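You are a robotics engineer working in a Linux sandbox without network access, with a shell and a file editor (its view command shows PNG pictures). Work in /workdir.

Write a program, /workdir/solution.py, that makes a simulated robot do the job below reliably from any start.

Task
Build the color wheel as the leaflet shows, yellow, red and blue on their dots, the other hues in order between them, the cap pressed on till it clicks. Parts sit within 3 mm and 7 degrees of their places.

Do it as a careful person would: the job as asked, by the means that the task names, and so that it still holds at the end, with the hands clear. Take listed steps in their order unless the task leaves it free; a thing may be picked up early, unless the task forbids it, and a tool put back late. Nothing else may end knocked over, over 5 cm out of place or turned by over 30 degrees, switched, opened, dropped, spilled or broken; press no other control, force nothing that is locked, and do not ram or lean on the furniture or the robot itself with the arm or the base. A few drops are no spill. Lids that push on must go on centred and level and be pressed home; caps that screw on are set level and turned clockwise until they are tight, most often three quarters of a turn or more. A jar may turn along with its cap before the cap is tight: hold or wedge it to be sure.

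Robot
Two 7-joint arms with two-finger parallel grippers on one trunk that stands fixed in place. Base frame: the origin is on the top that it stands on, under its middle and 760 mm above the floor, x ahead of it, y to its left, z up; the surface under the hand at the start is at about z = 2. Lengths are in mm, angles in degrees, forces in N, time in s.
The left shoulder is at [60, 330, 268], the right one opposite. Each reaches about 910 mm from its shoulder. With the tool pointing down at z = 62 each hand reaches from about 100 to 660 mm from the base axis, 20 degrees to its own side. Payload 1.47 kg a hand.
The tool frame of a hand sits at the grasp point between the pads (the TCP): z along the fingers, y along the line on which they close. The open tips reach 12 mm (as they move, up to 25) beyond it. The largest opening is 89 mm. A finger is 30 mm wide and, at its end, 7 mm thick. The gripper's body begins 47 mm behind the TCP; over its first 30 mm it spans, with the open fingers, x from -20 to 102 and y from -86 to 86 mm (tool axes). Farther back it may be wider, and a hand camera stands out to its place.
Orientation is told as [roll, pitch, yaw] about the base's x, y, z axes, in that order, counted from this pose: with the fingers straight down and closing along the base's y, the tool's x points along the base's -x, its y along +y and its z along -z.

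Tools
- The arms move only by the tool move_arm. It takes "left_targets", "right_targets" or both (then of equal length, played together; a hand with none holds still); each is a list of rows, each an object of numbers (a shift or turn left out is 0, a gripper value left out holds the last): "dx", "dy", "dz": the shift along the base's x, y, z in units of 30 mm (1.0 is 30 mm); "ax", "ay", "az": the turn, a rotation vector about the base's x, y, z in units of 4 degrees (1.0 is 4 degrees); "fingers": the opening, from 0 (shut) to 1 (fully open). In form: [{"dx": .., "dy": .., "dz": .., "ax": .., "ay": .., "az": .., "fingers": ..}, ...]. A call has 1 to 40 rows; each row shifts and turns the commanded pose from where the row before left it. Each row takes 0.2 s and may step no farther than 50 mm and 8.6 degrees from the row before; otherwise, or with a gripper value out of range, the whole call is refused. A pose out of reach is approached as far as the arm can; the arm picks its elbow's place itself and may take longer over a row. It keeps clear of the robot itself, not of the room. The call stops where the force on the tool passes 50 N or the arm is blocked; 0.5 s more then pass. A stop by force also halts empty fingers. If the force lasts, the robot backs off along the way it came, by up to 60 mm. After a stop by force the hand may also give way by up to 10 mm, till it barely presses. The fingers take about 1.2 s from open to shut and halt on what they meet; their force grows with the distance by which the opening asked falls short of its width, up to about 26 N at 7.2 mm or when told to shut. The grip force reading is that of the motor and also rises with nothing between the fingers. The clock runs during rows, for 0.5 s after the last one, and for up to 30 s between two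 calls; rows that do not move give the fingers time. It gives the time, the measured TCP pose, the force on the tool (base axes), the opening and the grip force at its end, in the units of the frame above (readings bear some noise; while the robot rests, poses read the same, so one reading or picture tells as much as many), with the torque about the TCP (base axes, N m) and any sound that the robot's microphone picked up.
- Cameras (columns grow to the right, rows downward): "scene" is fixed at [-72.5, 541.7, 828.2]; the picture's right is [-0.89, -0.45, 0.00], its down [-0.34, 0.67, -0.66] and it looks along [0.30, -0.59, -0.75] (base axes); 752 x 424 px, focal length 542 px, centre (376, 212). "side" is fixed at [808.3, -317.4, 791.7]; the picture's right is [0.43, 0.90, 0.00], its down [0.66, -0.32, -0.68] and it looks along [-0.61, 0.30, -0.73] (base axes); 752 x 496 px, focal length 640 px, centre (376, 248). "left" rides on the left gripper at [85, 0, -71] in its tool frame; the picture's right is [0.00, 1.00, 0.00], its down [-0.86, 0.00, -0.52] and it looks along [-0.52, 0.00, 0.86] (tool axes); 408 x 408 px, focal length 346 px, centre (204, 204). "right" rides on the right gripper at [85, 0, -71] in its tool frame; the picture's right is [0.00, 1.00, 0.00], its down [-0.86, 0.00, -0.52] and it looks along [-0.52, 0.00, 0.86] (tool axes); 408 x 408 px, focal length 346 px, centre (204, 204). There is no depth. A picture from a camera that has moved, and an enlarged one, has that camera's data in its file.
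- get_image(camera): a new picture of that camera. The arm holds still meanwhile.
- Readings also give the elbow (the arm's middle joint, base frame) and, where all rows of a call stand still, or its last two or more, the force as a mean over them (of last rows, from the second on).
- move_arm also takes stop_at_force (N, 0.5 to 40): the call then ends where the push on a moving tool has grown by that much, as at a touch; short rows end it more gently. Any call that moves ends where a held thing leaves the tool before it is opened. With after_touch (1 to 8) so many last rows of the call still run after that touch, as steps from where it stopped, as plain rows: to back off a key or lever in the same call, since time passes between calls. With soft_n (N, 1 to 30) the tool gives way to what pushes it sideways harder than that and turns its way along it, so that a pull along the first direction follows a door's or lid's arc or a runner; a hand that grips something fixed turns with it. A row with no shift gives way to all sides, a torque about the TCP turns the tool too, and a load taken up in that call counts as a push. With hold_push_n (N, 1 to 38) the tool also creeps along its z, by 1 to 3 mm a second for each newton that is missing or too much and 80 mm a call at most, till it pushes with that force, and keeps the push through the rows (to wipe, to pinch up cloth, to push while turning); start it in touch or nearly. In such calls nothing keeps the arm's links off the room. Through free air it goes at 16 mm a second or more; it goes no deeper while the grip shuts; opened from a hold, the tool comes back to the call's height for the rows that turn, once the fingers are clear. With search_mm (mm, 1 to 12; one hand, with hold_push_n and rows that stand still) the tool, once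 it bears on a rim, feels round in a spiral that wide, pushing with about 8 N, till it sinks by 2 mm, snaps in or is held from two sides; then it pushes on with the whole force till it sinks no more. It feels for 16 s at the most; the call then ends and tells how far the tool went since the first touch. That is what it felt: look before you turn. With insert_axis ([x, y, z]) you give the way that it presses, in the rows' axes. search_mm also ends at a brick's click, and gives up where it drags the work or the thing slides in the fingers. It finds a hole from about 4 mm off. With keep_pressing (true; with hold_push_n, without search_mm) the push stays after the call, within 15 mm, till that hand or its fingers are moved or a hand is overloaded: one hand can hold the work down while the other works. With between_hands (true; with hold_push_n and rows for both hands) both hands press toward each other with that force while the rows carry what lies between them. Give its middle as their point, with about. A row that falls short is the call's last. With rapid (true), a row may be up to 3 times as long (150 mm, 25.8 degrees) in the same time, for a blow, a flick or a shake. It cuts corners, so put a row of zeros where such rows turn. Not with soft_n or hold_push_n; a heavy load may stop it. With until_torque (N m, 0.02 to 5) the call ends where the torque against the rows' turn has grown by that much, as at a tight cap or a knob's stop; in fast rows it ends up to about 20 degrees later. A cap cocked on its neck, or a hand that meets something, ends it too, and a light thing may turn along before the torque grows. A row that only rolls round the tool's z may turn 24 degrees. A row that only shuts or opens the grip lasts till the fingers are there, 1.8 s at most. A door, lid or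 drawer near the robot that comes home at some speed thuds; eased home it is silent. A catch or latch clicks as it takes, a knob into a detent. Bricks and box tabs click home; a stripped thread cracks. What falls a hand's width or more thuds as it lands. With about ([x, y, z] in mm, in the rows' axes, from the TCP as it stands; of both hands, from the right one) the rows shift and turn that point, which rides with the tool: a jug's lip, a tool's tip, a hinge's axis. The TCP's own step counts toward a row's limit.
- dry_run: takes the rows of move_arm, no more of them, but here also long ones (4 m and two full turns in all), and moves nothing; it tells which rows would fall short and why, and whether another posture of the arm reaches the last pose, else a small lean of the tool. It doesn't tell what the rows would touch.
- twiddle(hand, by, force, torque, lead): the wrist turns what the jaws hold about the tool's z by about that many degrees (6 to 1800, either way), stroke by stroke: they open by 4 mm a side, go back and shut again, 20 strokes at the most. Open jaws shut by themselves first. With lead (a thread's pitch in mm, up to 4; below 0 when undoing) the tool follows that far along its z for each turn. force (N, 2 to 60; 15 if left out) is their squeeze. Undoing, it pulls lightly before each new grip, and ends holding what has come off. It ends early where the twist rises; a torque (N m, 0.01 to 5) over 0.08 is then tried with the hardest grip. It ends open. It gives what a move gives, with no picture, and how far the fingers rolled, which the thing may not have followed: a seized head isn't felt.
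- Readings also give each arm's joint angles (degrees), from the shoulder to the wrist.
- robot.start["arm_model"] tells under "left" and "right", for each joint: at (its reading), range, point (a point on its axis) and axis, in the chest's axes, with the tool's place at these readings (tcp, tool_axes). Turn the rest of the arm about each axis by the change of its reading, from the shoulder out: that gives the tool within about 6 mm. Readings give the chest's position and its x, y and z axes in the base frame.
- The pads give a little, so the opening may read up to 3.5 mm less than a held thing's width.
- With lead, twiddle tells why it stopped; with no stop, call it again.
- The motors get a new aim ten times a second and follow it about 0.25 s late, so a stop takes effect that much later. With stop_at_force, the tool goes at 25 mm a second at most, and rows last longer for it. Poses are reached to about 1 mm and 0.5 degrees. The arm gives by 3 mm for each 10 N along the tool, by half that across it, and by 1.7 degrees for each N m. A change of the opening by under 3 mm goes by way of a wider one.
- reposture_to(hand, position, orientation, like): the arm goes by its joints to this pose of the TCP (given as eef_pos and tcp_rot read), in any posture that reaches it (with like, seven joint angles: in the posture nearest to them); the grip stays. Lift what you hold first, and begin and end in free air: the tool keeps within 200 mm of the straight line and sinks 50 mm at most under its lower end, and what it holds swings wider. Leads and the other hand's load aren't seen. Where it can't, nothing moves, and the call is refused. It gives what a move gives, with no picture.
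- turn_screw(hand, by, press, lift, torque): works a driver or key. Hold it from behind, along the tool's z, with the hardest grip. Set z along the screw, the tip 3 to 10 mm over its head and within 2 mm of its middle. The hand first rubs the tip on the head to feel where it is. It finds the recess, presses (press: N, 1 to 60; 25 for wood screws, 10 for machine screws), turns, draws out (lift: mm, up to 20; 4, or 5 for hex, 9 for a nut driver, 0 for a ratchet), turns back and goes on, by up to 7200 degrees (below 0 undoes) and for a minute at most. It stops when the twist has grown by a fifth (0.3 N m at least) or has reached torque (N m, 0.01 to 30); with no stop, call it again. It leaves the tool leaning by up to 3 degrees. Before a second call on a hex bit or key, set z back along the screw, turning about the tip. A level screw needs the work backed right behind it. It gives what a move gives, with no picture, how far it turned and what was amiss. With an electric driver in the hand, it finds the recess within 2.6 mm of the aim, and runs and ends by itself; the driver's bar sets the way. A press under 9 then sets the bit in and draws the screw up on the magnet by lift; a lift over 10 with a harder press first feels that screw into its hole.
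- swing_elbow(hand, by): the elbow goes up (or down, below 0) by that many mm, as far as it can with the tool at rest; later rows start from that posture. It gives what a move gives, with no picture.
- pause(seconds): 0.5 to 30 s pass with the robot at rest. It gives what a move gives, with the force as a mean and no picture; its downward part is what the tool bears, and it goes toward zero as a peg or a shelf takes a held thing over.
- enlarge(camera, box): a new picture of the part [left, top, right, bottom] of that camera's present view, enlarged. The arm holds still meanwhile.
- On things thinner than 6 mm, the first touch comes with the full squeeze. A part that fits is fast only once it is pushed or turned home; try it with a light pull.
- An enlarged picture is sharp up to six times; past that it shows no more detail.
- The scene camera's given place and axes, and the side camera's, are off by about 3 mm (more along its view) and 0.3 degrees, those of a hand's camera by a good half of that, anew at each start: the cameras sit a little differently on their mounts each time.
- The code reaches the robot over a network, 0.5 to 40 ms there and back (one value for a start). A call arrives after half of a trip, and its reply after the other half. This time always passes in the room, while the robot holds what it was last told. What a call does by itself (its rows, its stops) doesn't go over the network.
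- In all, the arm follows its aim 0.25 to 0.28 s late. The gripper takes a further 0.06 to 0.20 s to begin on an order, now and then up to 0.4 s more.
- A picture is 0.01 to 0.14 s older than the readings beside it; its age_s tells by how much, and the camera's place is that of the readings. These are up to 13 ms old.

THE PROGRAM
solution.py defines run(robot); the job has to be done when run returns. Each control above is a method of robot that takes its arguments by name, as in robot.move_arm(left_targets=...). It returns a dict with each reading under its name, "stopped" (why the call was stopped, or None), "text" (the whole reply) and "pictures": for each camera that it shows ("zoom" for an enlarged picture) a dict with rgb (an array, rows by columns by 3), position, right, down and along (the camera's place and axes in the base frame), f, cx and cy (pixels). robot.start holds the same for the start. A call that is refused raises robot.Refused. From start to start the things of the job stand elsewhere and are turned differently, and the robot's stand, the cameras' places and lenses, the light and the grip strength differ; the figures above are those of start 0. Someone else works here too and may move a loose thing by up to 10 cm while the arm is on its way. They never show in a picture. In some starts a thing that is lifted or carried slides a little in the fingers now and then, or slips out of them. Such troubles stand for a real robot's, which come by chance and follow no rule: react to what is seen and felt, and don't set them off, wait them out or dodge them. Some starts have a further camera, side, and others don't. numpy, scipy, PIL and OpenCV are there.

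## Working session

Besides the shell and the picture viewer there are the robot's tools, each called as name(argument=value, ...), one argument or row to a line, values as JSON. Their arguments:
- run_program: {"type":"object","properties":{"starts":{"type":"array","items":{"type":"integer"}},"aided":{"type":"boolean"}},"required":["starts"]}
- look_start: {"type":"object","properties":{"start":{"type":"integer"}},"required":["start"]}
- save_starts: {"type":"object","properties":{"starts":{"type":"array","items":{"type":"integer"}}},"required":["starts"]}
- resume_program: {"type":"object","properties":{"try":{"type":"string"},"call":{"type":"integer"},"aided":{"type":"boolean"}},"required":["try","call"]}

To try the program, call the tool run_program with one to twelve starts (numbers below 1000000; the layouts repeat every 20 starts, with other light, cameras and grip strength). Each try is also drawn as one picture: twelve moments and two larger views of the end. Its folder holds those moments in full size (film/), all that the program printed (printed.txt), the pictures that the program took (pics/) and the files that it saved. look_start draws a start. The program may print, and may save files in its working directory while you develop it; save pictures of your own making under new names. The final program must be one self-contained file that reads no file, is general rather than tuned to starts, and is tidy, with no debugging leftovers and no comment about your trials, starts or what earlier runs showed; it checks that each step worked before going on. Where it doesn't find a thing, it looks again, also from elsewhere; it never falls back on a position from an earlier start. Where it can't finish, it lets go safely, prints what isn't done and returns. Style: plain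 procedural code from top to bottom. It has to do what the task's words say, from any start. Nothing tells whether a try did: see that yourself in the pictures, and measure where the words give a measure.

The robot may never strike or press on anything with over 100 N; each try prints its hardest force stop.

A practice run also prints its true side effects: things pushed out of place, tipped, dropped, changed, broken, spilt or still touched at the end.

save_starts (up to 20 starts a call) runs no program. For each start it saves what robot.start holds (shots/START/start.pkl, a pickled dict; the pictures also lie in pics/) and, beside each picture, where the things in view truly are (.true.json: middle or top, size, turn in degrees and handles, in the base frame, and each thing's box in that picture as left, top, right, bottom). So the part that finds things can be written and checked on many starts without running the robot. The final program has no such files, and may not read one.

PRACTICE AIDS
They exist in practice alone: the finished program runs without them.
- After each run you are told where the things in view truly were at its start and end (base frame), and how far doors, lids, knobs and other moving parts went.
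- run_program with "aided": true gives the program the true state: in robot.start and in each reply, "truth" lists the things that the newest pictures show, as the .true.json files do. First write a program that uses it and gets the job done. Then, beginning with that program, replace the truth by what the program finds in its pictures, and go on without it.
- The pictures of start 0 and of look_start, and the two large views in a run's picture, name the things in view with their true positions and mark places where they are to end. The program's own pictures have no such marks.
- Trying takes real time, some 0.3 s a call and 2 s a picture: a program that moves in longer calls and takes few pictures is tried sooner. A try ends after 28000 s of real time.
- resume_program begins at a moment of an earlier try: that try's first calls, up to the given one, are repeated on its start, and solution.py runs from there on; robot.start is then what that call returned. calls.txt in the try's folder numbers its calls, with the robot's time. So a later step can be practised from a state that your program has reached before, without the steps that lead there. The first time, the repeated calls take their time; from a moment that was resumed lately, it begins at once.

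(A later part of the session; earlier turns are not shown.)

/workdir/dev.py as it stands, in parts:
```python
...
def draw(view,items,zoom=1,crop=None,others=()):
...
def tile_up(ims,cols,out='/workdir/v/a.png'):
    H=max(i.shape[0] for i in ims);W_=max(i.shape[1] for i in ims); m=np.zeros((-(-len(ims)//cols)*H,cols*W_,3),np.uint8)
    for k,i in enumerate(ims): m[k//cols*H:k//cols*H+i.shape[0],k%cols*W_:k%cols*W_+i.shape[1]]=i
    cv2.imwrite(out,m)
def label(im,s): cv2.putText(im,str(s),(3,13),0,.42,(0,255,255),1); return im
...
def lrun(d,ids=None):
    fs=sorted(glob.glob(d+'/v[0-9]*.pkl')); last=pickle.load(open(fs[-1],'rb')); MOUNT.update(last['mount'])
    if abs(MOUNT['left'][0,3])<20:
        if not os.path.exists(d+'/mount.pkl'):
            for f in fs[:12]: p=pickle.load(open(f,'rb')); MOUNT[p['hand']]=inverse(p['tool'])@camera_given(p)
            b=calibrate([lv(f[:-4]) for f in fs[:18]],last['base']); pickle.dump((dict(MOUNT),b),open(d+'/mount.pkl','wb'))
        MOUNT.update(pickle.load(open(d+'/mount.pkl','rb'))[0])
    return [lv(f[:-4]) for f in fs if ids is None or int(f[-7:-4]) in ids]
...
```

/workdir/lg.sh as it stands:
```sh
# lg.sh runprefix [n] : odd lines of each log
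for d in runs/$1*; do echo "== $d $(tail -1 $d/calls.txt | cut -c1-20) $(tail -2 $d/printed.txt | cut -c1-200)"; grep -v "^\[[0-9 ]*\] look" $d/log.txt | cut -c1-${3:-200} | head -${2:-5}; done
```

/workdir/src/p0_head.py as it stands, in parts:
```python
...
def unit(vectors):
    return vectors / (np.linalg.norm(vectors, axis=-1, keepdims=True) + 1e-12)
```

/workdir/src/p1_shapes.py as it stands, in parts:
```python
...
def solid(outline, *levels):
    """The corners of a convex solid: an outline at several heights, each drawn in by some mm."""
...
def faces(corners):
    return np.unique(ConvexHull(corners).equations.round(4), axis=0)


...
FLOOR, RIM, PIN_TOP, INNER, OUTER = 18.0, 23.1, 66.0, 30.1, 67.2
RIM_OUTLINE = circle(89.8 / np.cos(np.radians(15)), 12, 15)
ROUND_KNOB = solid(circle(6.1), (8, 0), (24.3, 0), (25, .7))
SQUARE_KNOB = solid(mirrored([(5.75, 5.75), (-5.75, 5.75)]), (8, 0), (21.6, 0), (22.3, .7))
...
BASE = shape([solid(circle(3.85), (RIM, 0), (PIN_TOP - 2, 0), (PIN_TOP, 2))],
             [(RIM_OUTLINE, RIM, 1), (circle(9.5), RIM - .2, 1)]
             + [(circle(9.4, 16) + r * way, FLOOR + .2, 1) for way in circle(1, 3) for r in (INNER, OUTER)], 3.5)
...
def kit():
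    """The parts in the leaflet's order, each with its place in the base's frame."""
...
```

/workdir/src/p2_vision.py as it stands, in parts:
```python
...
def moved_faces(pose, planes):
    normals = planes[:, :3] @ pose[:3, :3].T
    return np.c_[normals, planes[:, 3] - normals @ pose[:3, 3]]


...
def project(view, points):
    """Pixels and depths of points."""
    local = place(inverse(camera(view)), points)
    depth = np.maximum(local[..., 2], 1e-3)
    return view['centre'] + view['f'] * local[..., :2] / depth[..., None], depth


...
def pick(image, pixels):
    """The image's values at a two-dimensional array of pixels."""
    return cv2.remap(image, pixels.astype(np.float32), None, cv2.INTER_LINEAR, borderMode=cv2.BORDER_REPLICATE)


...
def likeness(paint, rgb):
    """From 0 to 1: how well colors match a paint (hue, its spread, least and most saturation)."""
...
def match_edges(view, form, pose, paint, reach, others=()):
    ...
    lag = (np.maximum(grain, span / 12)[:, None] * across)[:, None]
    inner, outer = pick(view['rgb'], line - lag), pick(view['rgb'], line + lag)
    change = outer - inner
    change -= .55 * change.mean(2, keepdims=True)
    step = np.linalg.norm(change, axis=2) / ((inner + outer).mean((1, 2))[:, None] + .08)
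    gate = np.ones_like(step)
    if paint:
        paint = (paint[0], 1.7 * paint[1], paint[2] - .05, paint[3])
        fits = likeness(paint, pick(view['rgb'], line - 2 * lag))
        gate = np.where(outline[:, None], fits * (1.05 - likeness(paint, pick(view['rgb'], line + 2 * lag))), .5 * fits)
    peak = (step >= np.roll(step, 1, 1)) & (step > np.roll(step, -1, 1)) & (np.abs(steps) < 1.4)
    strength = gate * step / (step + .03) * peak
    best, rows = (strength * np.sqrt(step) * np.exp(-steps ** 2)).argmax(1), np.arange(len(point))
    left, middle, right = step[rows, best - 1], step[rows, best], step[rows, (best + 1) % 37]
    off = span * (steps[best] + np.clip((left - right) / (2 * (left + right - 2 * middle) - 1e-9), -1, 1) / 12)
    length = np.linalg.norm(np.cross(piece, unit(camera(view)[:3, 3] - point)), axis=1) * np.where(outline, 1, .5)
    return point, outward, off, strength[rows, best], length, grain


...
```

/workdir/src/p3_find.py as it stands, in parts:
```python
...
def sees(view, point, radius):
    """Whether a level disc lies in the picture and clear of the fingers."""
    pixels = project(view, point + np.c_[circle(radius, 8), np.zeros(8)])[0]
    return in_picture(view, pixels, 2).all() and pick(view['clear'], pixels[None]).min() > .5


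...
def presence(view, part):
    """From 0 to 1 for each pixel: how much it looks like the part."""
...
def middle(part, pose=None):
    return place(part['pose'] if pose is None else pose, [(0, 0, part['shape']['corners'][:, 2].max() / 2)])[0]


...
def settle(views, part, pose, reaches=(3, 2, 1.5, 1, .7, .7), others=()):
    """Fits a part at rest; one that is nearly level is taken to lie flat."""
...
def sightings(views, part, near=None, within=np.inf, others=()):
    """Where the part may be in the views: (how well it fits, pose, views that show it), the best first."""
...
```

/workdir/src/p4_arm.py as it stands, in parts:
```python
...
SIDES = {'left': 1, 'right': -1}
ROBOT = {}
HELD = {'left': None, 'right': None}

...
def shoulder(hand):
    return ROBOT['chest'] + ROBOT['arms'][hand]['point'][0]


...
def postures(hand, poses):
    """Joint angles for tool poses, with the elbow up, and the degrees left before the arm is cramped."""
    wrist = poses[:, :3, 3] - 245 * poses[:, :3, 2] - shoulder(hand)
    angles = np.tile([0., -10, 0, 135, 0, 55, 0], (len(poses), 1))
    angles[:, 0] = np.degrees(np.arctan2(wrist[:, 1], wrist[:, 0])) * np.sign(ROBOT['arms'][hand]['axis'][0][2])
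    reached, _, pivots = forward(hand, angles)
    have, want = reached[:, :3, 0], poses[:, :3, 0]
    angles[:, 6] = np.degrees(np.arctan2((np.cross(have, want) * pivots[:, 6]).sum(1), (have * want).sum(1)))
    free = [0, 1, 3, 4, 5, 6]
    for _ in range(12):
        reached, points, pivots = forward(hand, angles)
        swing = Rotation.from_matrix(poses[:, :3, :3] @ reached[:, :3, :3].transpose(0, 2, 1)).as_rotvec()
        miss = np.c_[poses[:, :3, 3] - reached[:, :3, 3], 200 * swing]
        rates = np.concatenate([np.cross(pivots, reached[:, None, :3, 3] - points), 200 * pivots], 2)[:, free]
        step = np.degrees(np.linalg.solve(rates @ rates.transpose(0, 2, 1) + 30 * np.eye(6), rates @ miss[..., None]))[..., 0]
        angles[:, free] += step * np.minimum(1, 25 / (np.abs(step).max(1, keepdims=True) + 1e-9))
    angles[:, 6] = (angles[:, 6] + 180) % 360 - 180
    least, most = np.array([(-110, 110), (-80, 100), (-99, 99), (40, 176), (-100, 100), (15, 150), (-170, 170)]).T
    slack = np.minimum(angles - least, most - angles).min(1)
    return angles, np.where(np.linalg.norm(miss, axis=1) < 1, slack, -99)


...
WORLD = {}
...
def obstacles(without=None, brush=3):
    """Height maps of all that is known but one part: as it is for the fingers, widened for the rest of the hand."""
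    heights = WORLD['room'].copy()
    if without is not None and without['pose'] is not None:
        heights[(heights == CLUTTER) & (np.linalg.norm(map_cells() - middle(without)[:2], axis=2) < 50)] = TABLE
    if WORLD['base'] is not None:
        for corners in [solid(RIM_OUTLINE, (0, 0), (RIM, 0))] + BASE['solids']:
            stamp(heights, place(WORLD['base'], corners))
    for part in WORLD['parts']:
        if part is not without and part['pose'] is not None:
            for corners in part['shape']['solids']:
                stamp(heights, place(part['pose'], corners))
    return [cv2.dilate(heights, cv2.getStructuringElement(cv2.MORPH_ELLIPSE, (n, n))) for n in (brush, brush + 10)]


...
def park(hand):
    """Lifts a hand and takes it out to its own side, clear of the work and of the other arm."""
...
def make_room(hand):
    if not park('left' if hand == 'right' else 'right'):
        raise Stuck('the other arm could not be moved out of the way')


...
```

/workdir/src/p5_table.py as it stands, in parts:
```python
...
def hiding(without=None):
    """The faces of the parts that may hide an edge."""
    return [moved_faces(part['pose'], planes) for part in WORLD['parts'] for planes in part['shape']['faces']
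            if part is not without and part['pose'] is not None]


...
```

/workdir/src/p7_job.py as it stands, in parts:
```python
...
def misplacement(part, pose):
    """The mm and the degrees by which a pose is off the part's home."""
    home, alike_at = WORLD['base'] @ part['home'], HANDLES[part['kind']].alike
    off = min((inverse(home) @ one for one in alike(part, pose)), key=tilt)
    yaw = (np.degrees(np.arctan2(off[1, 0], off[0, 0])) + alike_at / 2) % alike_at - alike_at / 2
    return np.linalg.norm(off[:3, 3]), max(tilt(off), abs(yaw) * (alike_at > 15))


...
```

View /workdir/start0/pics/000_side.png

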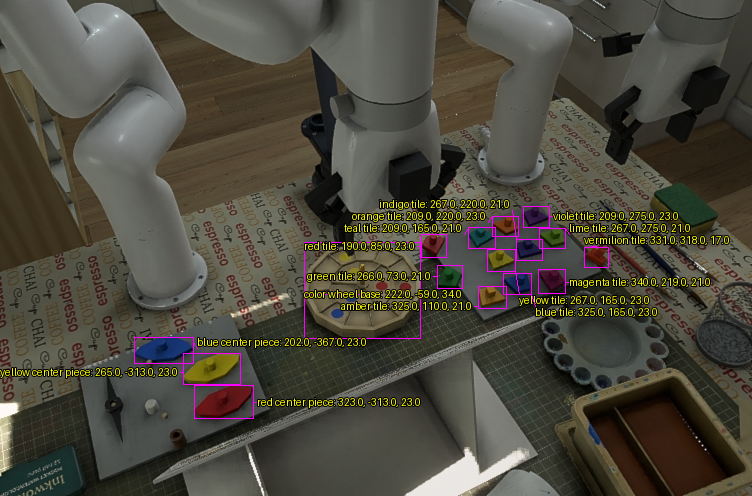

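```bash
cd /workdir && sh lg.sh 015_start3 70 190; ls runs/015_start3 | grep -v pkl; cat x1.py
```

```text
== runs/015_start3 347 519.2 s move_arm Not finished: no grip was found for the red tile.
[43 53] map_room trays ['[ 267.1 -222.4   10.6] y0.1 t0.1', '[267.1 343.   10. ] y0.1 t0.2'] (2.3s)
[65 83] calibrate [267.1  59.9   2. ] y-0.0 t0.1 share 0.92 L [ 87.4   0.2 -71.9] R [ 83.8  -1.  -70.4] 
[71 118] inspect blue center piece 0.88 [ 207.2 -163.1   10.1] y-0.0 t0.1 mid [ 207.2 -163.1   22.6] v[19, 20] true [207.0, -163.0, 23.0] y0.0 t0 
[71 118] misplacement blue center piece 253.3 mm 120.0 deg [-193.3  163.4  -10.1    0.1   -0.1] 
[71 118] plan blue center piece left lean 0 pitch 0 c[ 0.  0. 20.] rest None 
[79 134] support 0.94 v[21] [ 207.2 -163.    10. ] y0.0 t0.0 
[82 140] feel short 0.4 F[-0.3 -0.1  0. ] 
[85 144] pick_up True w12.5 
[88 148] held v22 w12.5 ('moved', array([ 0.3,  0.1, -0.4,  0.5, -0.6,  0.3]), 'off', array([-0.4,  0.3, 66.6, -0.6, -0.6, -0.3]))
[89 148] base_in_place 0.95 [ 0.2 -0.  -0.2  0.1 -0.1 -0. ] 
[92 152] held v24 w12.5 ('moved', array([ 0.1, -0.1, -0.1, -0.3,  0.3, -0.2]), 'off', array([-0.5,  1. ,  8.6,  0.4,  0.3,  0.2]))
[93 152] base_in_place 0.90 [-0.1 -0.4  0.2 -0.   0.1  0.1] 
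[95 153] held v26 w12.5 ('moved', array([ 0. , -0. , -0. , -0.1, -0.1, -0.1]), 'off', array([ 0.1, -0.7,  9.4,  0.2, -0.4, -0.3]))
[97 155] held v27 w12.5 ('moved', array([-0. , -0. ,  0. ,  0. , -0. ,  0.1]), 'off', array([-0.8,  0.2,  9.1, -0.1, -0.1,  0.2]))
[99 156] held v28 w12.5 ('moved', array([ 0. ,  0. , -0. ,  0. ,  0.1, -0. ]), 'off', array([ 0.6, -0.3,  8.5, -0.1, -0. ,  0.2]))
[101 159]    ! move_arm stopped in row 8 (left hand): the force on the tool changed by as much as was asked; the commanded pose now lies on the row's line, as far along as the tool got []
[101 159] feel short 0.7 F[0.  0.1 0.5] 
[111 170] inspect blue center piece 0.66 [252.   86.3  19.9] y119.7 t0.0 mid [252.   86.3  32.4] v[29, 30] true [252.0, 86.0, 33.0] y120.0 t0 (1.1s)
[111 170] misplacement blue center piece 0.3 mm 0.3 deg [ 0.3 -0.1 -0.  -0.  -0. ] 
[121 183] inspect red center piece 0.91 [ 323.2 -162.9   10. ] y0.0 t0.1 mid [ 323.2 -162.9   22.5] v[31, 32] true [323.0, -163.0, 23.0] y0.0 t0 (1.2s)
[121 183] misplacement red center piece 209.5 mm 120.0 deg [134.8 160.  -10.1   0.    0.2] 
[121 183] plan red center piece left lean 0 pitch 0 c[ 0.  0. 20.] rest None 
[129 196] support 0.94 v[33] [ 323.1 -163.     9.9] y0.0 t0.1 
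[132 203] feel short -0.3 F[-0.3  1.1 -0.3] 
[135 207] pick_up True w12.3 
[138 213] held v34 w12.3 ('moved', array([-0. , -0.3, -0.1, -0.6, -0.3, -0.6]), 'off', array([ 0.6, -0. , 66.3,  0.7, -0.1,  0.5]))
[139 213] base_in_place 0.93 [-0.2  0.1 -0.1 -0.   0.   0.1] 
[142 217] held v36 w12.3 ('moved', array([-0. ,  0.1,  0. ,  0.3,  0.2,  0.2]), 'off', array([ 0.6,  0.6,  9.1, -0.3,  0.1, -0.1]))
[143 217] base_in_place 0.92 [0.1 0.2 0.3 0.1 0.  0.1] 
[145 219] held v38 w12.3 ('moved', array([-0. , -0. , -0. , -0.1,  0.2, -0.1]), 'off', array([ 0.2,  0.2,  9. , -0.2,  0.2, -0.1]))
[146 221]    ! move_arm stopped in row 10 (left hand): the force on the tool changed by as much as was asked; the commanded pose now lies on the row's line, as far along as the tool got []
[146 221] feel short 1.3 F[0.  1.  0.6] 
[156 233] inspect red center piece 0.66 [252.1  33.8  19.5] y-120.1 t0.1 mid [252.1  33.8  32. ] v[39, 40] true [252.0, 34.0, 33.0] y-120.0 t0 (1.2s)
[156 233] misplacement red center piece 0.5 mm 0.1 deg [ 0.   0.1 -0.5 -0.1  0.1] 
[165 248] inspect yellow center piece 0.92 [ 265. -163.   10.] y0.1 t0.1 mid [ 265.  -163.    22.5] v[41, 42] true [265.0, -163.0, 23.0] y0.0 t0 (1.3s)
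[165 248] misplacement yellow center piece 225.5 mm 0.1 deg [ -32.2 -222.9  -10.2    0.1   -0. ] 
[165 248] plan yellow center piece left lean 0 pitch 0 c[ 0.  0. 20.] rest None 
[173 261] support 0.94 v[43] [ 264.9 -162.9    9.8] y0.1 t0.0 
[176 267] feel short 0.0 F[-0.2 -0.3  0.8] 
[180 273] pick_up False w18.1 
[190 284] inspect yellow center piece 0.91 [ 252.2 -221.4   10. ] y-2.2 t0.1 mid [ 252.2 -221.4   22.5] v[44, 45] true [252.0, -221.0, 23.0] y-2.0 t0 (1.3s)
[190 284] misplacement yellow center piece 285.0 mm 2.2 deg [ -45.  -281.3  -10.2    0.1    0. ] 
[190 284] plan yellow center piece left lean 0 pitch 0 c[ 0.  0. 20.] rest None 
[198 296] support 0.94 v[46] [ 252.2 -221.2   10.1] y-2.1 t0.0 
[201 303] feel short -0.7 F[ 0.3 -0.6  0.8] 
[204 307] pick_up True w12.3 
[207 310] held v47 w12.3 ('moved', array([ 0.1,  0.1, -0.1,  0.3, -0.1,  0.5]), 'off', array([ 0.1,  0.2, 66.1, -0.4,  0. , -0.6]))
[208 310] base_in_place 0.90 [-0.3 -0.   0.1  0.  -0.   0. ] 
[211 314] held v49 w12.3 ('moved', array([ 0. ,  0. , -0. ,  0.1, -0.5,  0. ]), 'off', array([-0.6, -0. ,  8.9,  0.1, -0.4, -0.1]))
[212 314] base_in_place 0.92 [-0.3 -0.   0.3 -0.   0.1 -0. ] 
[213 316]    ! move_arm stopped in row 8 (left hand): the force on the tool changed by as much as was asked; the commanded pose now lies on the row's line, as far along as the tool got []
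[213 316] feel short 1.6 F[0.8 0.6 1.4] 
[223 327] inspect yellow center piece 0.52 [297.6  59.8  19.9] y0.1 t0.0 mid [297.6  59.8  32.4] v[51, 52] true [297.0, 60.0, 33.0] y0.0 t0 
[223 327] misplacement yellow center piece 0.4 mm 0.1 deg [ 0.4 -0.2 -0.   0.   0. ] 
[229 333] inspect blue tile 0.85 [325.2 315.3  10.1] y170.0 t0.0 mid [325.2 315.3  22.6] v[53, 54] true [325.0, 315.0, 23.0] y170.0 t0 (1.0s)
[229 333] misplacement blue tile 217.6 mm 50.0 deg [ 124.9 -178.    -9.7   -0.    -0.1] 
[229 333] plan blue tile left lean 15 pitch 15 c[12.  0. 21.] rest None 
[233 339] support 0.92 v[55] [325.2 315.4   9.9] y170.0 t0.1 
[236 345] feel short -0.4 F[-0.2  0.1  0.2] 
[239 349] pick_up True w12.4 
[242 352] held v56 w12.4 ('moved', array([ 0.5, -0. , -0.4,  0.5, -0.2,  0.2]), 'off', array([-0.2, -0.4, 66.4, -0.5, -0.3, -0.3]))
[243 352] base_in_place 0.95 [ 0.1 -0.3 -0.2  0.  -0.1  0. ] 
[246 356] held v58 w12.4 ('moved', array([ 0.6, -0. , -0.8, -0.4, -0.8, -0.1]), 'off', array([-0.8,  0. ,  9.1,  0.8, -0.6,  0.3]))
[247 356] base_in_place 0.91 [ 0.2 -0.4  0.3  0.  -0.  -0. ] 
[249 357] held v60 w12.4 ('moved', array([ 0. ,  0. , -0. ,  0. , -0.1, -0.1]), 'off', array([-0.3,  0. ,  9. , -0.2, -0.1, -0.1]))
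[250 360]    ! move_arm stopped in row 9 (left hand): the force on the tool changed by as much as was asked; the commanded pose now lies on the row's line, as far along as the tool got []
[250 360] feel short 1.8 F[ 0.3 -0.2  0.8] 
[260 370] inspect blue tile 0.62 [232.8 118.1  19.9] y120.3 t0.0 mid [232.8 118.1  32.4] v[61, 62] true [233.0, 118.0, 33.0] y120.0 t0 (1.1s)
[260 370] misplacement blue tile 0.7 mm 0.3 deg [ 0.3  0.6 -0.   0.  -0. ] 
[266 381] inspect red tile 0.85 [167.2 225.2   5.3] y-43.2 t21.9 mid [163.2 222.7  16.9] v[63, 64] true [163.0, 223.0, 17.0] y-41.0 t22 
calls.txt
film
film.png
log.txt
pics
printed.txt
solution.py
def run(robot):
    ROBOT.update(link=robot, now=robot.start, arms=robot.start['arm_model'], chest=np.array(robot.start['chest position'], float))
    WORLD.update(base=None, parts=kit(), room=np.maximum(bare_room(), slope_beyond(350)))
    def go(hand,P,dq=0):
        q=postures(hand,P[None])[0][0]; t=ROBOT['now']['t']; q0=reading(hand,'joint angles')
        o=Rotation.from_matrix((P@DOWN)[:3,:3]).as_euler('xyz',degrees=True)
        try: r=call('reposture_to',hand=hand,position=P[:3,3].tolist(),orientation=o.tolist(),like=q.tolist())
        except robot.Refused as e: _log('refused',str(e)[:300]); return
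        a=tool(hand); _log(hand,'dt %.1f'%(r['t']-t),'dq %.0f'%np.abs(q-q0).max(),'err',twist(inverse(P)@a).round(1),'q',reading(hand,'joint angles').round(),'want',q.round(), r['text'][:110].replace('\n',' | ') if dq else '')
        call('move_arm',**{hand+'_targets':[{'dx':0.}]*2}); _log('      after',twist(inverse(a)@tool(hand)).round(1))
    T=lambda x,y,z,yaw,p=0: shift(x,y,z)@turn(z=yaw)@turn(y=p)@DOWN
    go('left',T(250,560,300,90),1); go('right',T(250,-560,300,-90))
    go('right',T(250,-300,150,0)); go('right',T(250,0,120,60)); go('right',T(250,0,120,-60)); go('right',T(250,3,120,-60)); go('right',T(200,250,120,90,15)); go('right',T(280,-450,120,0,-30))
    go('right',T(200,-50,120,-30,45)); go('right',T(200,-50,120,150,-45)); go('right',T(250,-560,300,-90))
    go('left',T(183,-207,110,33)); go('left',T(170,-304,110,180,25)); go('left',T(270,400,110,90,-30));go('left',T(250,-540,300,90))
```

```bash
cd /workdir && python - <<'E'
import re
def sub(f,a,b):
    s=open('src/'+f).read(); assert s.count(a)==1,(f,a,s.count(a)); open('src/'+f,'w').write(s.replace(a,b))
sub('p4_arm.py',"ROBOT = {}\n","OTHER = {'left': 'right', 'right': 'left'}\nROBOT = {}\n")
sub('p4_arm.py',"""    slack = np.minimum(angles - least, most - angles).min(1)
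""","""    apart = np.linalg.norm(wrist + shoulder(hand) - shoulder(OTHER[hand]), axis=1)
    slack = np.minimum(np.minimum(angles - least, most - angles).min(1), (apart - 195) / 2)
""")
sub('p4_arm.py',"park('left' if hand == 'right' else 'right')","park(OTHER[hand])")
sub('p4_arm.py',"for corners in [solid(RIM_OUTLINE, (0, 0), (RIM, 0))] + BASE['solids']:","for corners in [BASE_BODY] + BASE['solids']:")
sub('p1_shapes.py',"ROUND_KNOB = ","BASE_BODY = solid(RIM_OUTLINE, (0, 0), (RIM, 0))\nROUND_KNOB = ")
sub('p5_table.py','''    """The faces of the parts that may hide an edge."""
    return [moved_faces(part['pose'], planes) for part in WORLD['parts'] for planes in part['shape']['faces']
            if part is not without and part['pose'] is not None]
''','''    """The faces of what may hide an edge of a part, or else of the base."""
    solids = [(part['pose'], planes) for part in WORLD['parts'] for planes in part['shape']['faces']
              if part is not without and part['pose'] is not None]
    if without is not None:
        solids += [(WORLD['base'], planes) for planes in [faces(BASE_BODY)] + BASE['faces']]
    return [moved_faces(pose, planes) for pose, planes in solids]
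''')
E
cat > t19.py <<'E'
from dev import *
import re
for d in sys.argv[1:]:
    d='runs/'+d
    for l in open(d+'/log.txt'):
        m=re.match(r'\[\d+ \d+\] inspect (.*?) (\d\.\d\d) .* v\[(\d+), (\d+)',l)
        if not m: continue
        ids=[int(m[3]),int(m[4])]; V=lrun(d,ids); p=V[0]['p']; WORLD.update(base=p['base'],parts=kit())
        for q in WORLD['parts']: q['pose']=p['poses'][q['name']]
        part=[q for q in WORLD['parts'] if q['name']==m[1]][0]
        if part['pose'] is None or misplacement(part,part['pose'])[0]>10: continue
        o=hiding(part); pose,sh=settle(V,part,part['pose'],others=o)
        print(m[1],m[2],ids,'%.2f'%sh,np.round(misplacement(part,pose),1),[(round(float(a),2),np.round(misplacement(part,b),1)) for a,b,_ in sightings(V,part,middle(part),60,o)])
        part['pose']=pose; ims=[draw(v,[(part['shape'],pose)],others=o) for v in V]; cv2.imwrite('v/in_%s_%d.png'%(d[-1],ids[0]),np.hstack(ims))
E
OMP_NUM_THREADS=1 python t19.py 015_start3 015_start7 | cut -c1-200
```

```text
blue center piece 0.66 [29, 30] 0.91 [0.3 0.2] [(0.91, array([0.4, 0.2]))]
red center piece 0.66 [39, 40] 0.90 [0.5 0.2] [(0.9, array([0.5, 0.2]))]
yellow center piece 0.52 [51, 52] 0.61 [0.3 0.1] [(0.6, array([0.3, 0.3]))]
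blue tile 0.62 [61, 62] 0.88 [0.6 0.3] [(0.88, array([0.6, 0.3])), (0.04, array([ 71.1, 153.4]))]
red tile 0.60 [78, 79] 0.75 [0.8 0.3] [(0.44, array([11.2, 63.7]))]
blue center piece 0.81 [35, 36] 0.91 [0.1 0.2] [(0.9, array([0.1, 0.2]))]
red center piece 0.67 [45, 46] 0.87 [0.5 0.4] [(0.87, array([0.4, 0.6]))]
yellow center piece 0.71 [56, 57] 0.55 [1.2 0.2] [(0.55, array([1.4, 0.3]))]
yellow center piece 0.69 [59, 60] 0.55 [1.  0.7] [(0.57, array([1.7, 0.4]))]
yellow center piece 0.57 [66, 67] 0.66 [1.  0.8] [(0.65, array([0.9, 0.9]))]
blue tile 0.70 [78, 79] 0.82 [0.9 0.4] [(0.81, array([0.9, 0.4]))]
```

```bash
cd /workdir && python -c "
import cv2,numpy as np
cv2.imwrite('v/a.png',np.vstack([np.hstack([cv2.imread('v/in_7_56.png'),cv2.imread('v/in_3_51.png')]),np.hstack([cv2.imread('v/in_3_78.png'),cv2.imread('v/in_7_66.png')])]))"
```

```text
(no output)
```

View /workdir/v/a.png

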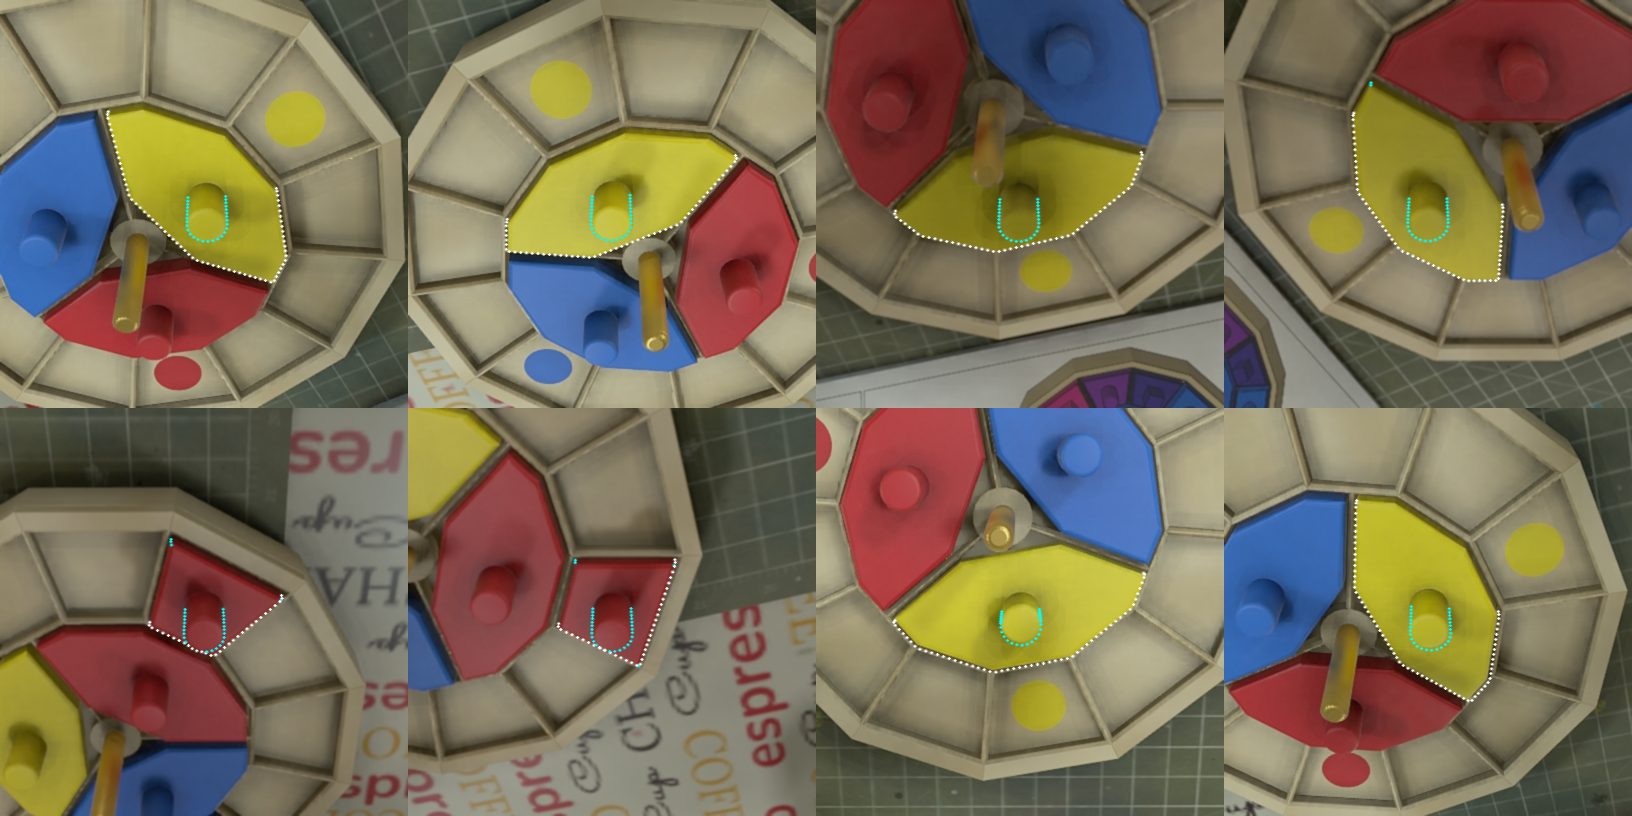

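```bash
cd /workdir && cat > ed.py <<'E'
def sub(f,a,b):
    s=open('/workdir/src/'+f).read(); assert s.count(a)==1,(f,a,s.count(a)); open('/workdir/src/'+f,'w').write(s.replace(a,b))
def fn(f,name,new):
    import re
    s=open('/workdir/src/'+f).read(); m=re.search(r'^def %s\(.*?(?=\n\n\n|\n*\Z)'%name,s,re.S|re.M); assert m,name
    open('/workdir/src/'+f,'w').write(s[:m.start()]+new.strip('\n')+s[m.end():] if new.strip() else s[:m.start()]+s[m.end():].lstrip('\n'))
E
python - <<'E'
from ed import *
sub('p2_vision.py','''        fits = likeness(paint, pick(view['rgb'], line - 2 * lag))
        gate = np.where(outline[:, None], fits * (1.05 - likeness(paint, pick(view['rgb'], line + 2 * lag))), .5 * fits)
''','''        inside, outside = pick(view['rgb'], line - 2 * lag), pick(view['rgb'], line + 2 * lag)
        tint = np.linalg.norm(unit(outside + .01) - unit(inside + .01), axis=2)
        unlike = np.maximum(1.05 - likeness(paint, outside), np.clip(tint / .08 - 1, 0, 1))
        gate = likeness(paint, inside) * np.where(outline[:, None], unlike, .5)
''')
E
OMP_NUM_THREADS=1 python t19.py 015_start3 015_start7 | cut -c1-200; OMP_NUM_THREADS=1 python t13.py 12 2 | cut -c1-200
```

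```text
blue center piece 0.66 [29, 30] 0.91 [0.3 0.2] [(0.91, array([0.4, 0.2]))]
red center piece 0.66 [39, 40] 0.90 [0.5 0.2] [(0.9, array([0.5, 0.2]))]
yellow center piece 0.52 [51, 52] 0.87 [0.3 0.1] [(0.87, array([0.3, 0.1]))]
blue tile 0.62 [61, 62] 0.88 [0.6 0.3] [(0.88, array([0.6, 0.3])), (0.08, array([ 73.1, 102.4]))]
red tile 0.60 [78, 79] 0.78 [0.7 0.2] [(0.48, array([13. ,  3.3]))]
blue center piece 0.81 [35, 36] 0.91 [0.1 0.2] [(0.9, array([0.1, 0.2]))]
red center piece 0.67 [45, 46] 0.87 [0.5 0.4] [(0.87, array([0.4, 0.6]))]
yellow center piece 0.71 [56, 57] 0.86 [0.9 0.2] [(0.86, array([0.9, 0.1]))]
yellow center piece 0.69 [59, 60] 0.86 [0.6 0.1] [(0.86, array([0.6, 0.1]))]
yellow center piece 0.57 [66, 67] 0.88 [0.3 0.2] [(0.88, array([0.3, 0.2]))]
blue tile 0.70 [78, 79] 0.82 [0.9 0.4] [(0.81, array([0.9, 0.4]))]
{'center': 25, 'round tile': 25, 'square tile': 19, 'collar': 480, 'pointer': 7, 'cap': 476}
== 12 [378.  -76.    1.8]
  blue center piece [0.86 0.  ] [ 206.8 -213.3   10.3] y0 t0 [-0.2 -0.3 -0.2] right lean 15 pitch 15 None 0.5s
  red center piece [0.8 0. ] [ 325.4 -150.5    8.6] y11 t7 [ 0.3 -0.9  0. ] right lean 7 pitch 0 None 0.7s
  blue tile [0.78 0.23 0.16] [325.4 265.3  10.5] y170 t0 [0.4 0.3 0. ] left lean 15 pitch 15 None 0.6s
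  red tile [0.87 0.2  0.19] [209.3 210.7  10.4] y-15 t0 [ 0.3  0.7 -0.1] left lean 15 pitch 15 None 0.5s
  yellow tile [0.79 0.21 0.12] [267.4 265.5  10.8] y-0 t0 [0.4 0.5 0.3] right lean 15 pitch 15 None 0.6s
  violet tile [0.74] [169.9 377.4   7. ] y-85 t24 [-0.1  0.4  0.4] left lean 37 pitch 60 [134.  -69.5   8.8] y-130 t24 3.4s
  orange tile [0.77] [209.  321.   10.7] y-180 t0 [0.  1.  0.2] right lean 15 pitch 15 None 0.4s
  lime tile [0.79] [267.3 375.5  10.2] y170 t0 [0.3 0.5 0.3] left lean 15 pitch 15 None 0.3s
  teal tile [0.83] [209.1 265.7   9.8] y10 t0 [ 0.1  0.7 -0.1] right lean 15 pitch 15 None 0.3s
  indigo tile [0.8] [267.1 320.5  10.4] y-8 t0 [0.1 0.5 0.5] right lean 15 pitch 15 None 0.3s
  magenta tile [0.79] [325.1 320.4  10.4] y-15 t0 [0.1 0.4 0.6] left lean 15 pitch 15 None 0.3s
  vermilion tile [0.72] [325.2 375.3  10.5] y10 t0 [0.2 0.3 0.6] left lean 15 pitch 15 None 0.3s
  collar [0.72 0.36 0.29] [ 187.7 -293.    10.6] y9 t0 None left lean 30 pitch 30 None 1.5s
  pointer [0.86 0.48 0.45] [ 266.8 -348.1   16.2] y0 t0 None right lean 15 pitch 15 None 0.3s
  cap [0.63 0.61 0.59] [ 300.8 -587.     8.7] y-98 t62 None right lean 13 pitch 60 None 0.6s
== 2 [378.  -76.    1.8]
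  blue center piece [0.82 0.  ] [ 180.9 -161.2   10.6] y147 t0 [-0.1 -0.2  0.1] left lean 15 pitch 15 None 0.5s
  red center piece [0.84 0.  ] [ 315.2 -255.4   10.8] y98 t0 [ 0.2 -0.4  0.3] right lean 15 pitch 15 None 0.6s
  yellow center piece [0.75 0.1  0.  ] [ 265.8 -149.1   10.2] y-1 t12 [0.8 0.3 1.4] right lean 12 pitch 0 None 0.6s
  blue tile [0.78 0.23 0.14] [325.  265.5  11.3] y170 t0 [-0.   0.5  0.8] left lean 15 pitch 15 None 0.5s
  red tile [0.83 0.18 0.07] [208.8 210.5  11.7] y-15 t0 [-0.2  0.5  1.2] right lean 15 pitch 15 None 0.4s
  yellow tile [0.79 0.07 0.  ] [266.7 265.5  11.4] y0 t0 [-0.3  0.5  0.9] left lean 15 pitch 15 None 0.5s
  violet tile [0.79] [208.4 375.5  10.2] y0 t0 [-0.6  0.5 -0.3] right lean 15 pitch 15 None 0.4s
  orange tile [0.78] [208.8 320.4  10.8] y-180 t0 [-0.2  0.4  0.3] right lean 15 pitch 15 None 0.4s
  lime tile [0.71] [266.9 375.5  10.6] y170 t0 [-0.1  0.5  0.8] left lean 30 pitch 30 None 0.3s
  teal tile [0.8] [208.6 265.6  10.9] y10 t0 [-0.4  0.6  1.1] right lean 15 pitch 15 None 0.3s
  indigo tile [0.82] [266.7 320.4  10.6] y-8 t0 [-0.3  0.4  0.8] right lean 15 pitch 15 None 0.3s
  amber tile [0.72] [355.8 175.5   8.5] y90 t25 [ 0.  -0.1  0.6] left lean 28 pitch 15 None 0.3s
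  collar [0.55 0.23 0.16] [ 194.2 -395.5    1.2] y119 t0 None right lean 30 pitch 30 None 1.0s
  pointer [0.81 0.54 0.5 ] [ 267.1 -348.6   16.3] y0 t0 None right lean 15 pitch 15 None 0.2s
  cap [0.58 0.56 0.55] [ 295.9 -584.4    9.8] y22 t0 None right lean 15 pitch 15 None 1.0s
```

```bash
cd /workdir && cat > t20.py <<'E'
from dev import *
ims=[]
for s in (2,7,12,14,15,17,19):
    V=lrun('runs/012_start%d'%s,[19,20])
    for v in V: ims.append(label(draw(v,[]),'%d %s'%(s,v['name'][-3:])))
tile_up(ims,5)
E
python t20.py
```

```text
(no output)
```

View /workdir/v/a.png

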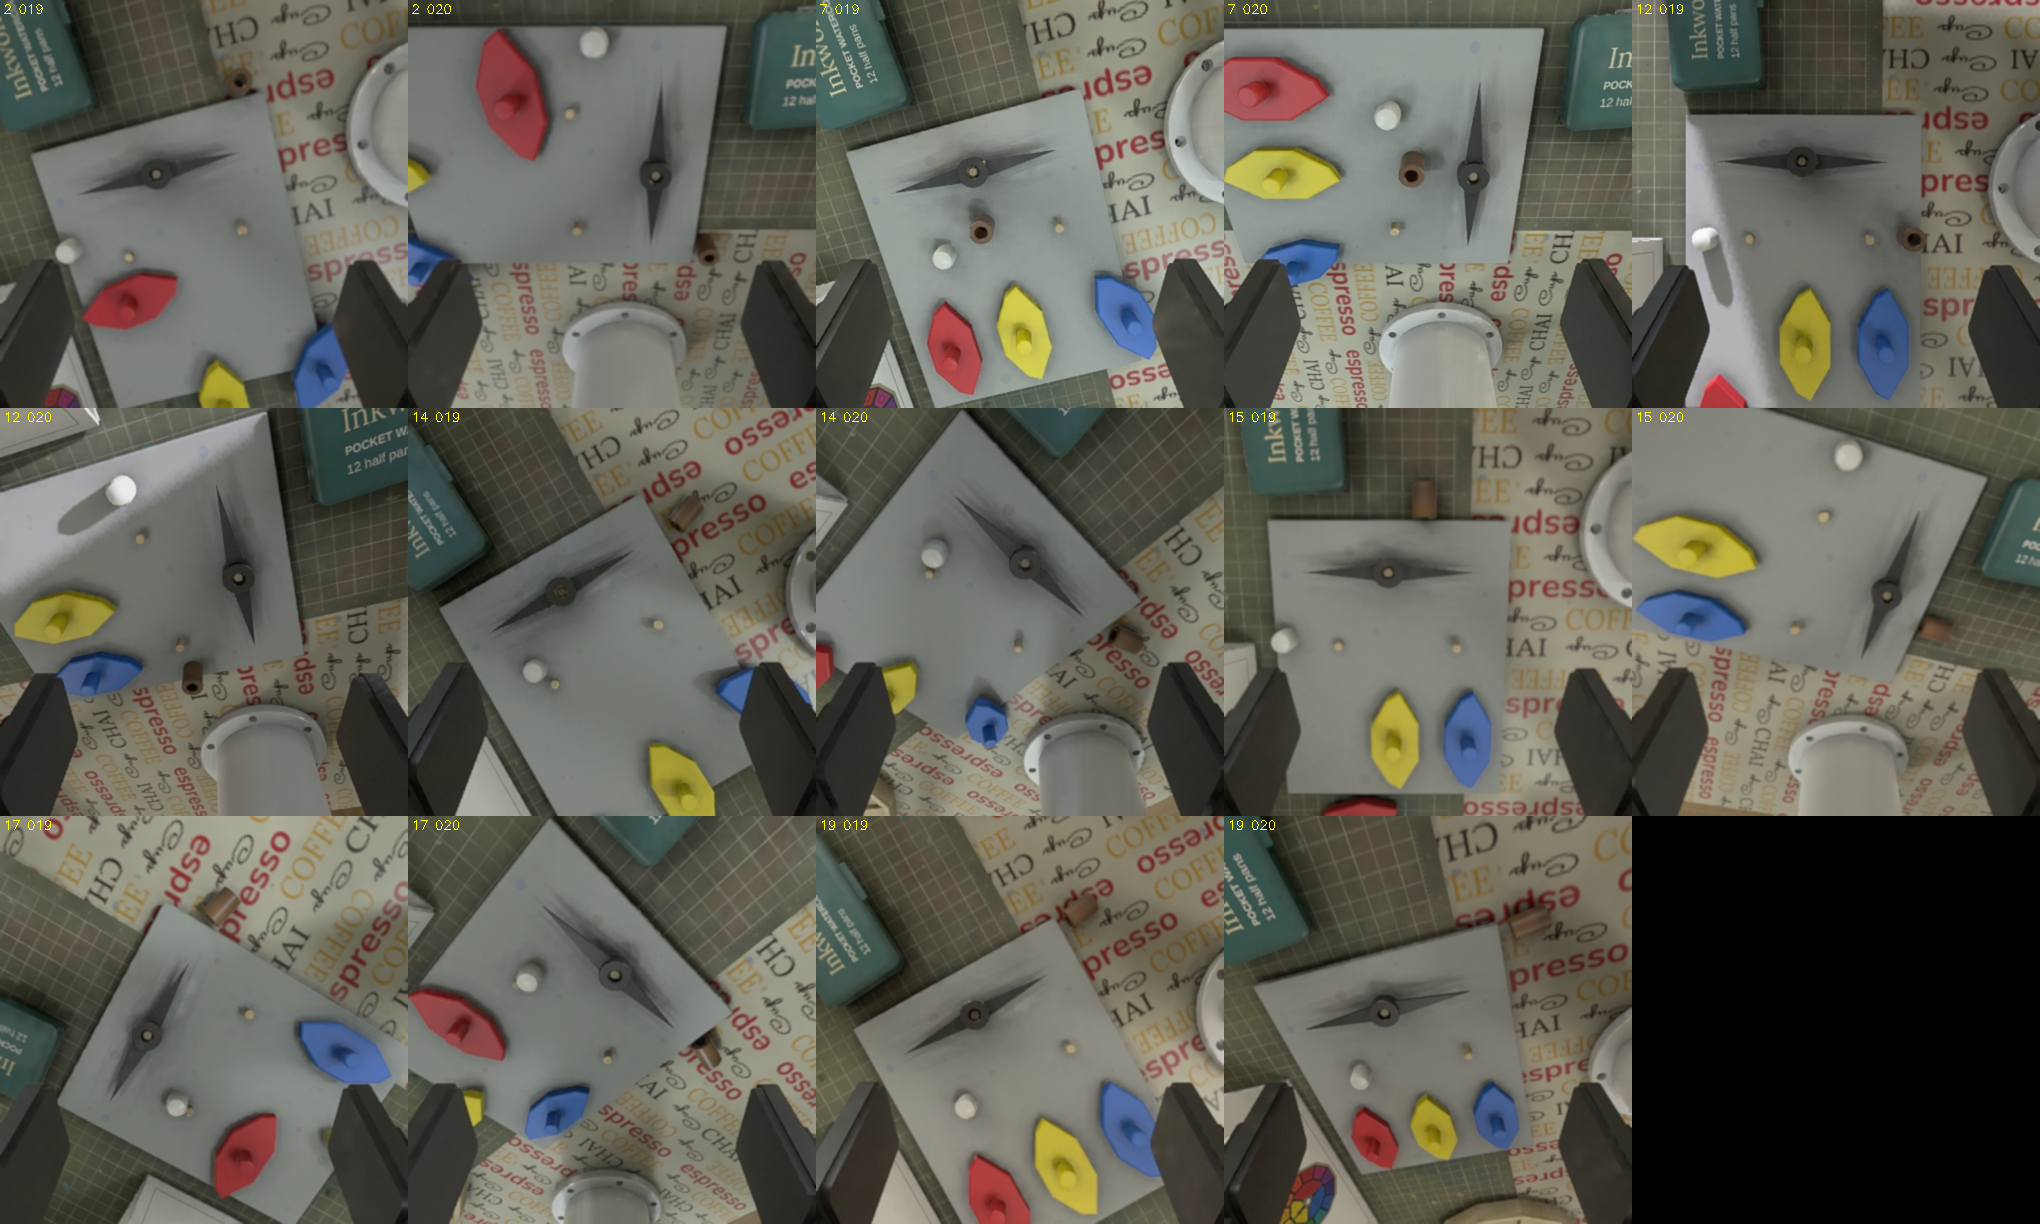

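```bash
cd /workdir && cat > t21.py <<'E'
from dev import *
C={2:(194,-396,13),7:None,12:(188,-293,22),14:(163,-455,10),17:(166,-548,10),19:(166,-478,10),15:(238,-349,10)}
part=[p for p in kit() if p['name']=='collar'][0]
ims=[]
for s,c in C.items():
    if c is None: continue
    V=lrun('runs/012_start%d'%s,[1,2,3,4,19,20]); n=0; c=np.array(c,float)
    for v in V:
        if not sees(v,c,12) or n>=4: continue
        n+=1; a=draw(v,[],crop=(c,30,140)); w=dict(v,rgb=np.dstack([presence(v,part)]*3)); b=draw(w,[],crop=(c,30,140))
        hsv=cv2.cvtColor(v['rgb'],cv2.COLOR_RGB2HSV); w=dict(v,rgb=np.dstack([hsv[...,1]]*3)**(1/.7)); 
        ims.append(np.hstack([label(a,'%d %s'%(s,v['name'][-2:])),b]))
        u=project(v,[c])[0][0].round().astype(int); h=hsv[u[1]-3:u[1]+4,u[0]-3:u[0]+4].reshape(-1,3); h[:,0]=(h[:,0]+180)%360-180
        if n<3: print(s,np.percentile(h,[10,50,90],axis=0).T.round(2).tolist())
    ims+=[ims[-1]*0]*(4-n)
tile_up(ims,4)
E
python t21.py | sed 's/\([0-9]\.[0-9][0-9]\)[0-9]*/\1/g'
```

```text
2 [[24.86, 26.53, 29.76], [0.49, 0.63, 0.84], [0.04, 0.09, 0.18]]
2 [[25.64, 27.08, 30.17], [0.23, 0.54, 0.68], [0.13, 0.15, 0.26]]
12 [[12.99, 23.6, 25.82], [0.32, 0.38, 0.88], [0.03, 0.18, 0.21]]
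12 [[26.36, 27.22, 29.09], [0.44, 0.58, 0.59], [0.13, 0.14, 0.17]]
14 [[25.81, 29.01, 30.6], [0.44, 0.54, 0.66], [0.1, 0.18, 0.19]]
14 [[26.48, 28.63, 31.55], [0.5, 0.55, 0.71], [0.07, 0.12, 0.18]]
17 [[26.16, 27.54, 29.9], [0.33, 0.44, 0.55], [0.19, 0.23, 0.28]]
17 [[27.14, 29.25, 30.94], [0.26, 0.44, 0.69], [0.09, 0.3, 0.42]]
19 [[25.39, 27.03, 28.87], [0.41, 0.53, 0.6], [0.23, 0.27, 0.28]]
19 [[25.4, 27.14, 28.08], [0.59, 0.61, 0.75], [0.12, 0.21, 0.26]]
15 [[25.95, 27.23, 29.08], [0.54, 0.57, 0.59], [0.19, 0.22, 0.24]]
15 [[24.89, 26.48, 29.55], [0.31, 0.35, 0.46], [0.23, 0.29, 0.33]]
```

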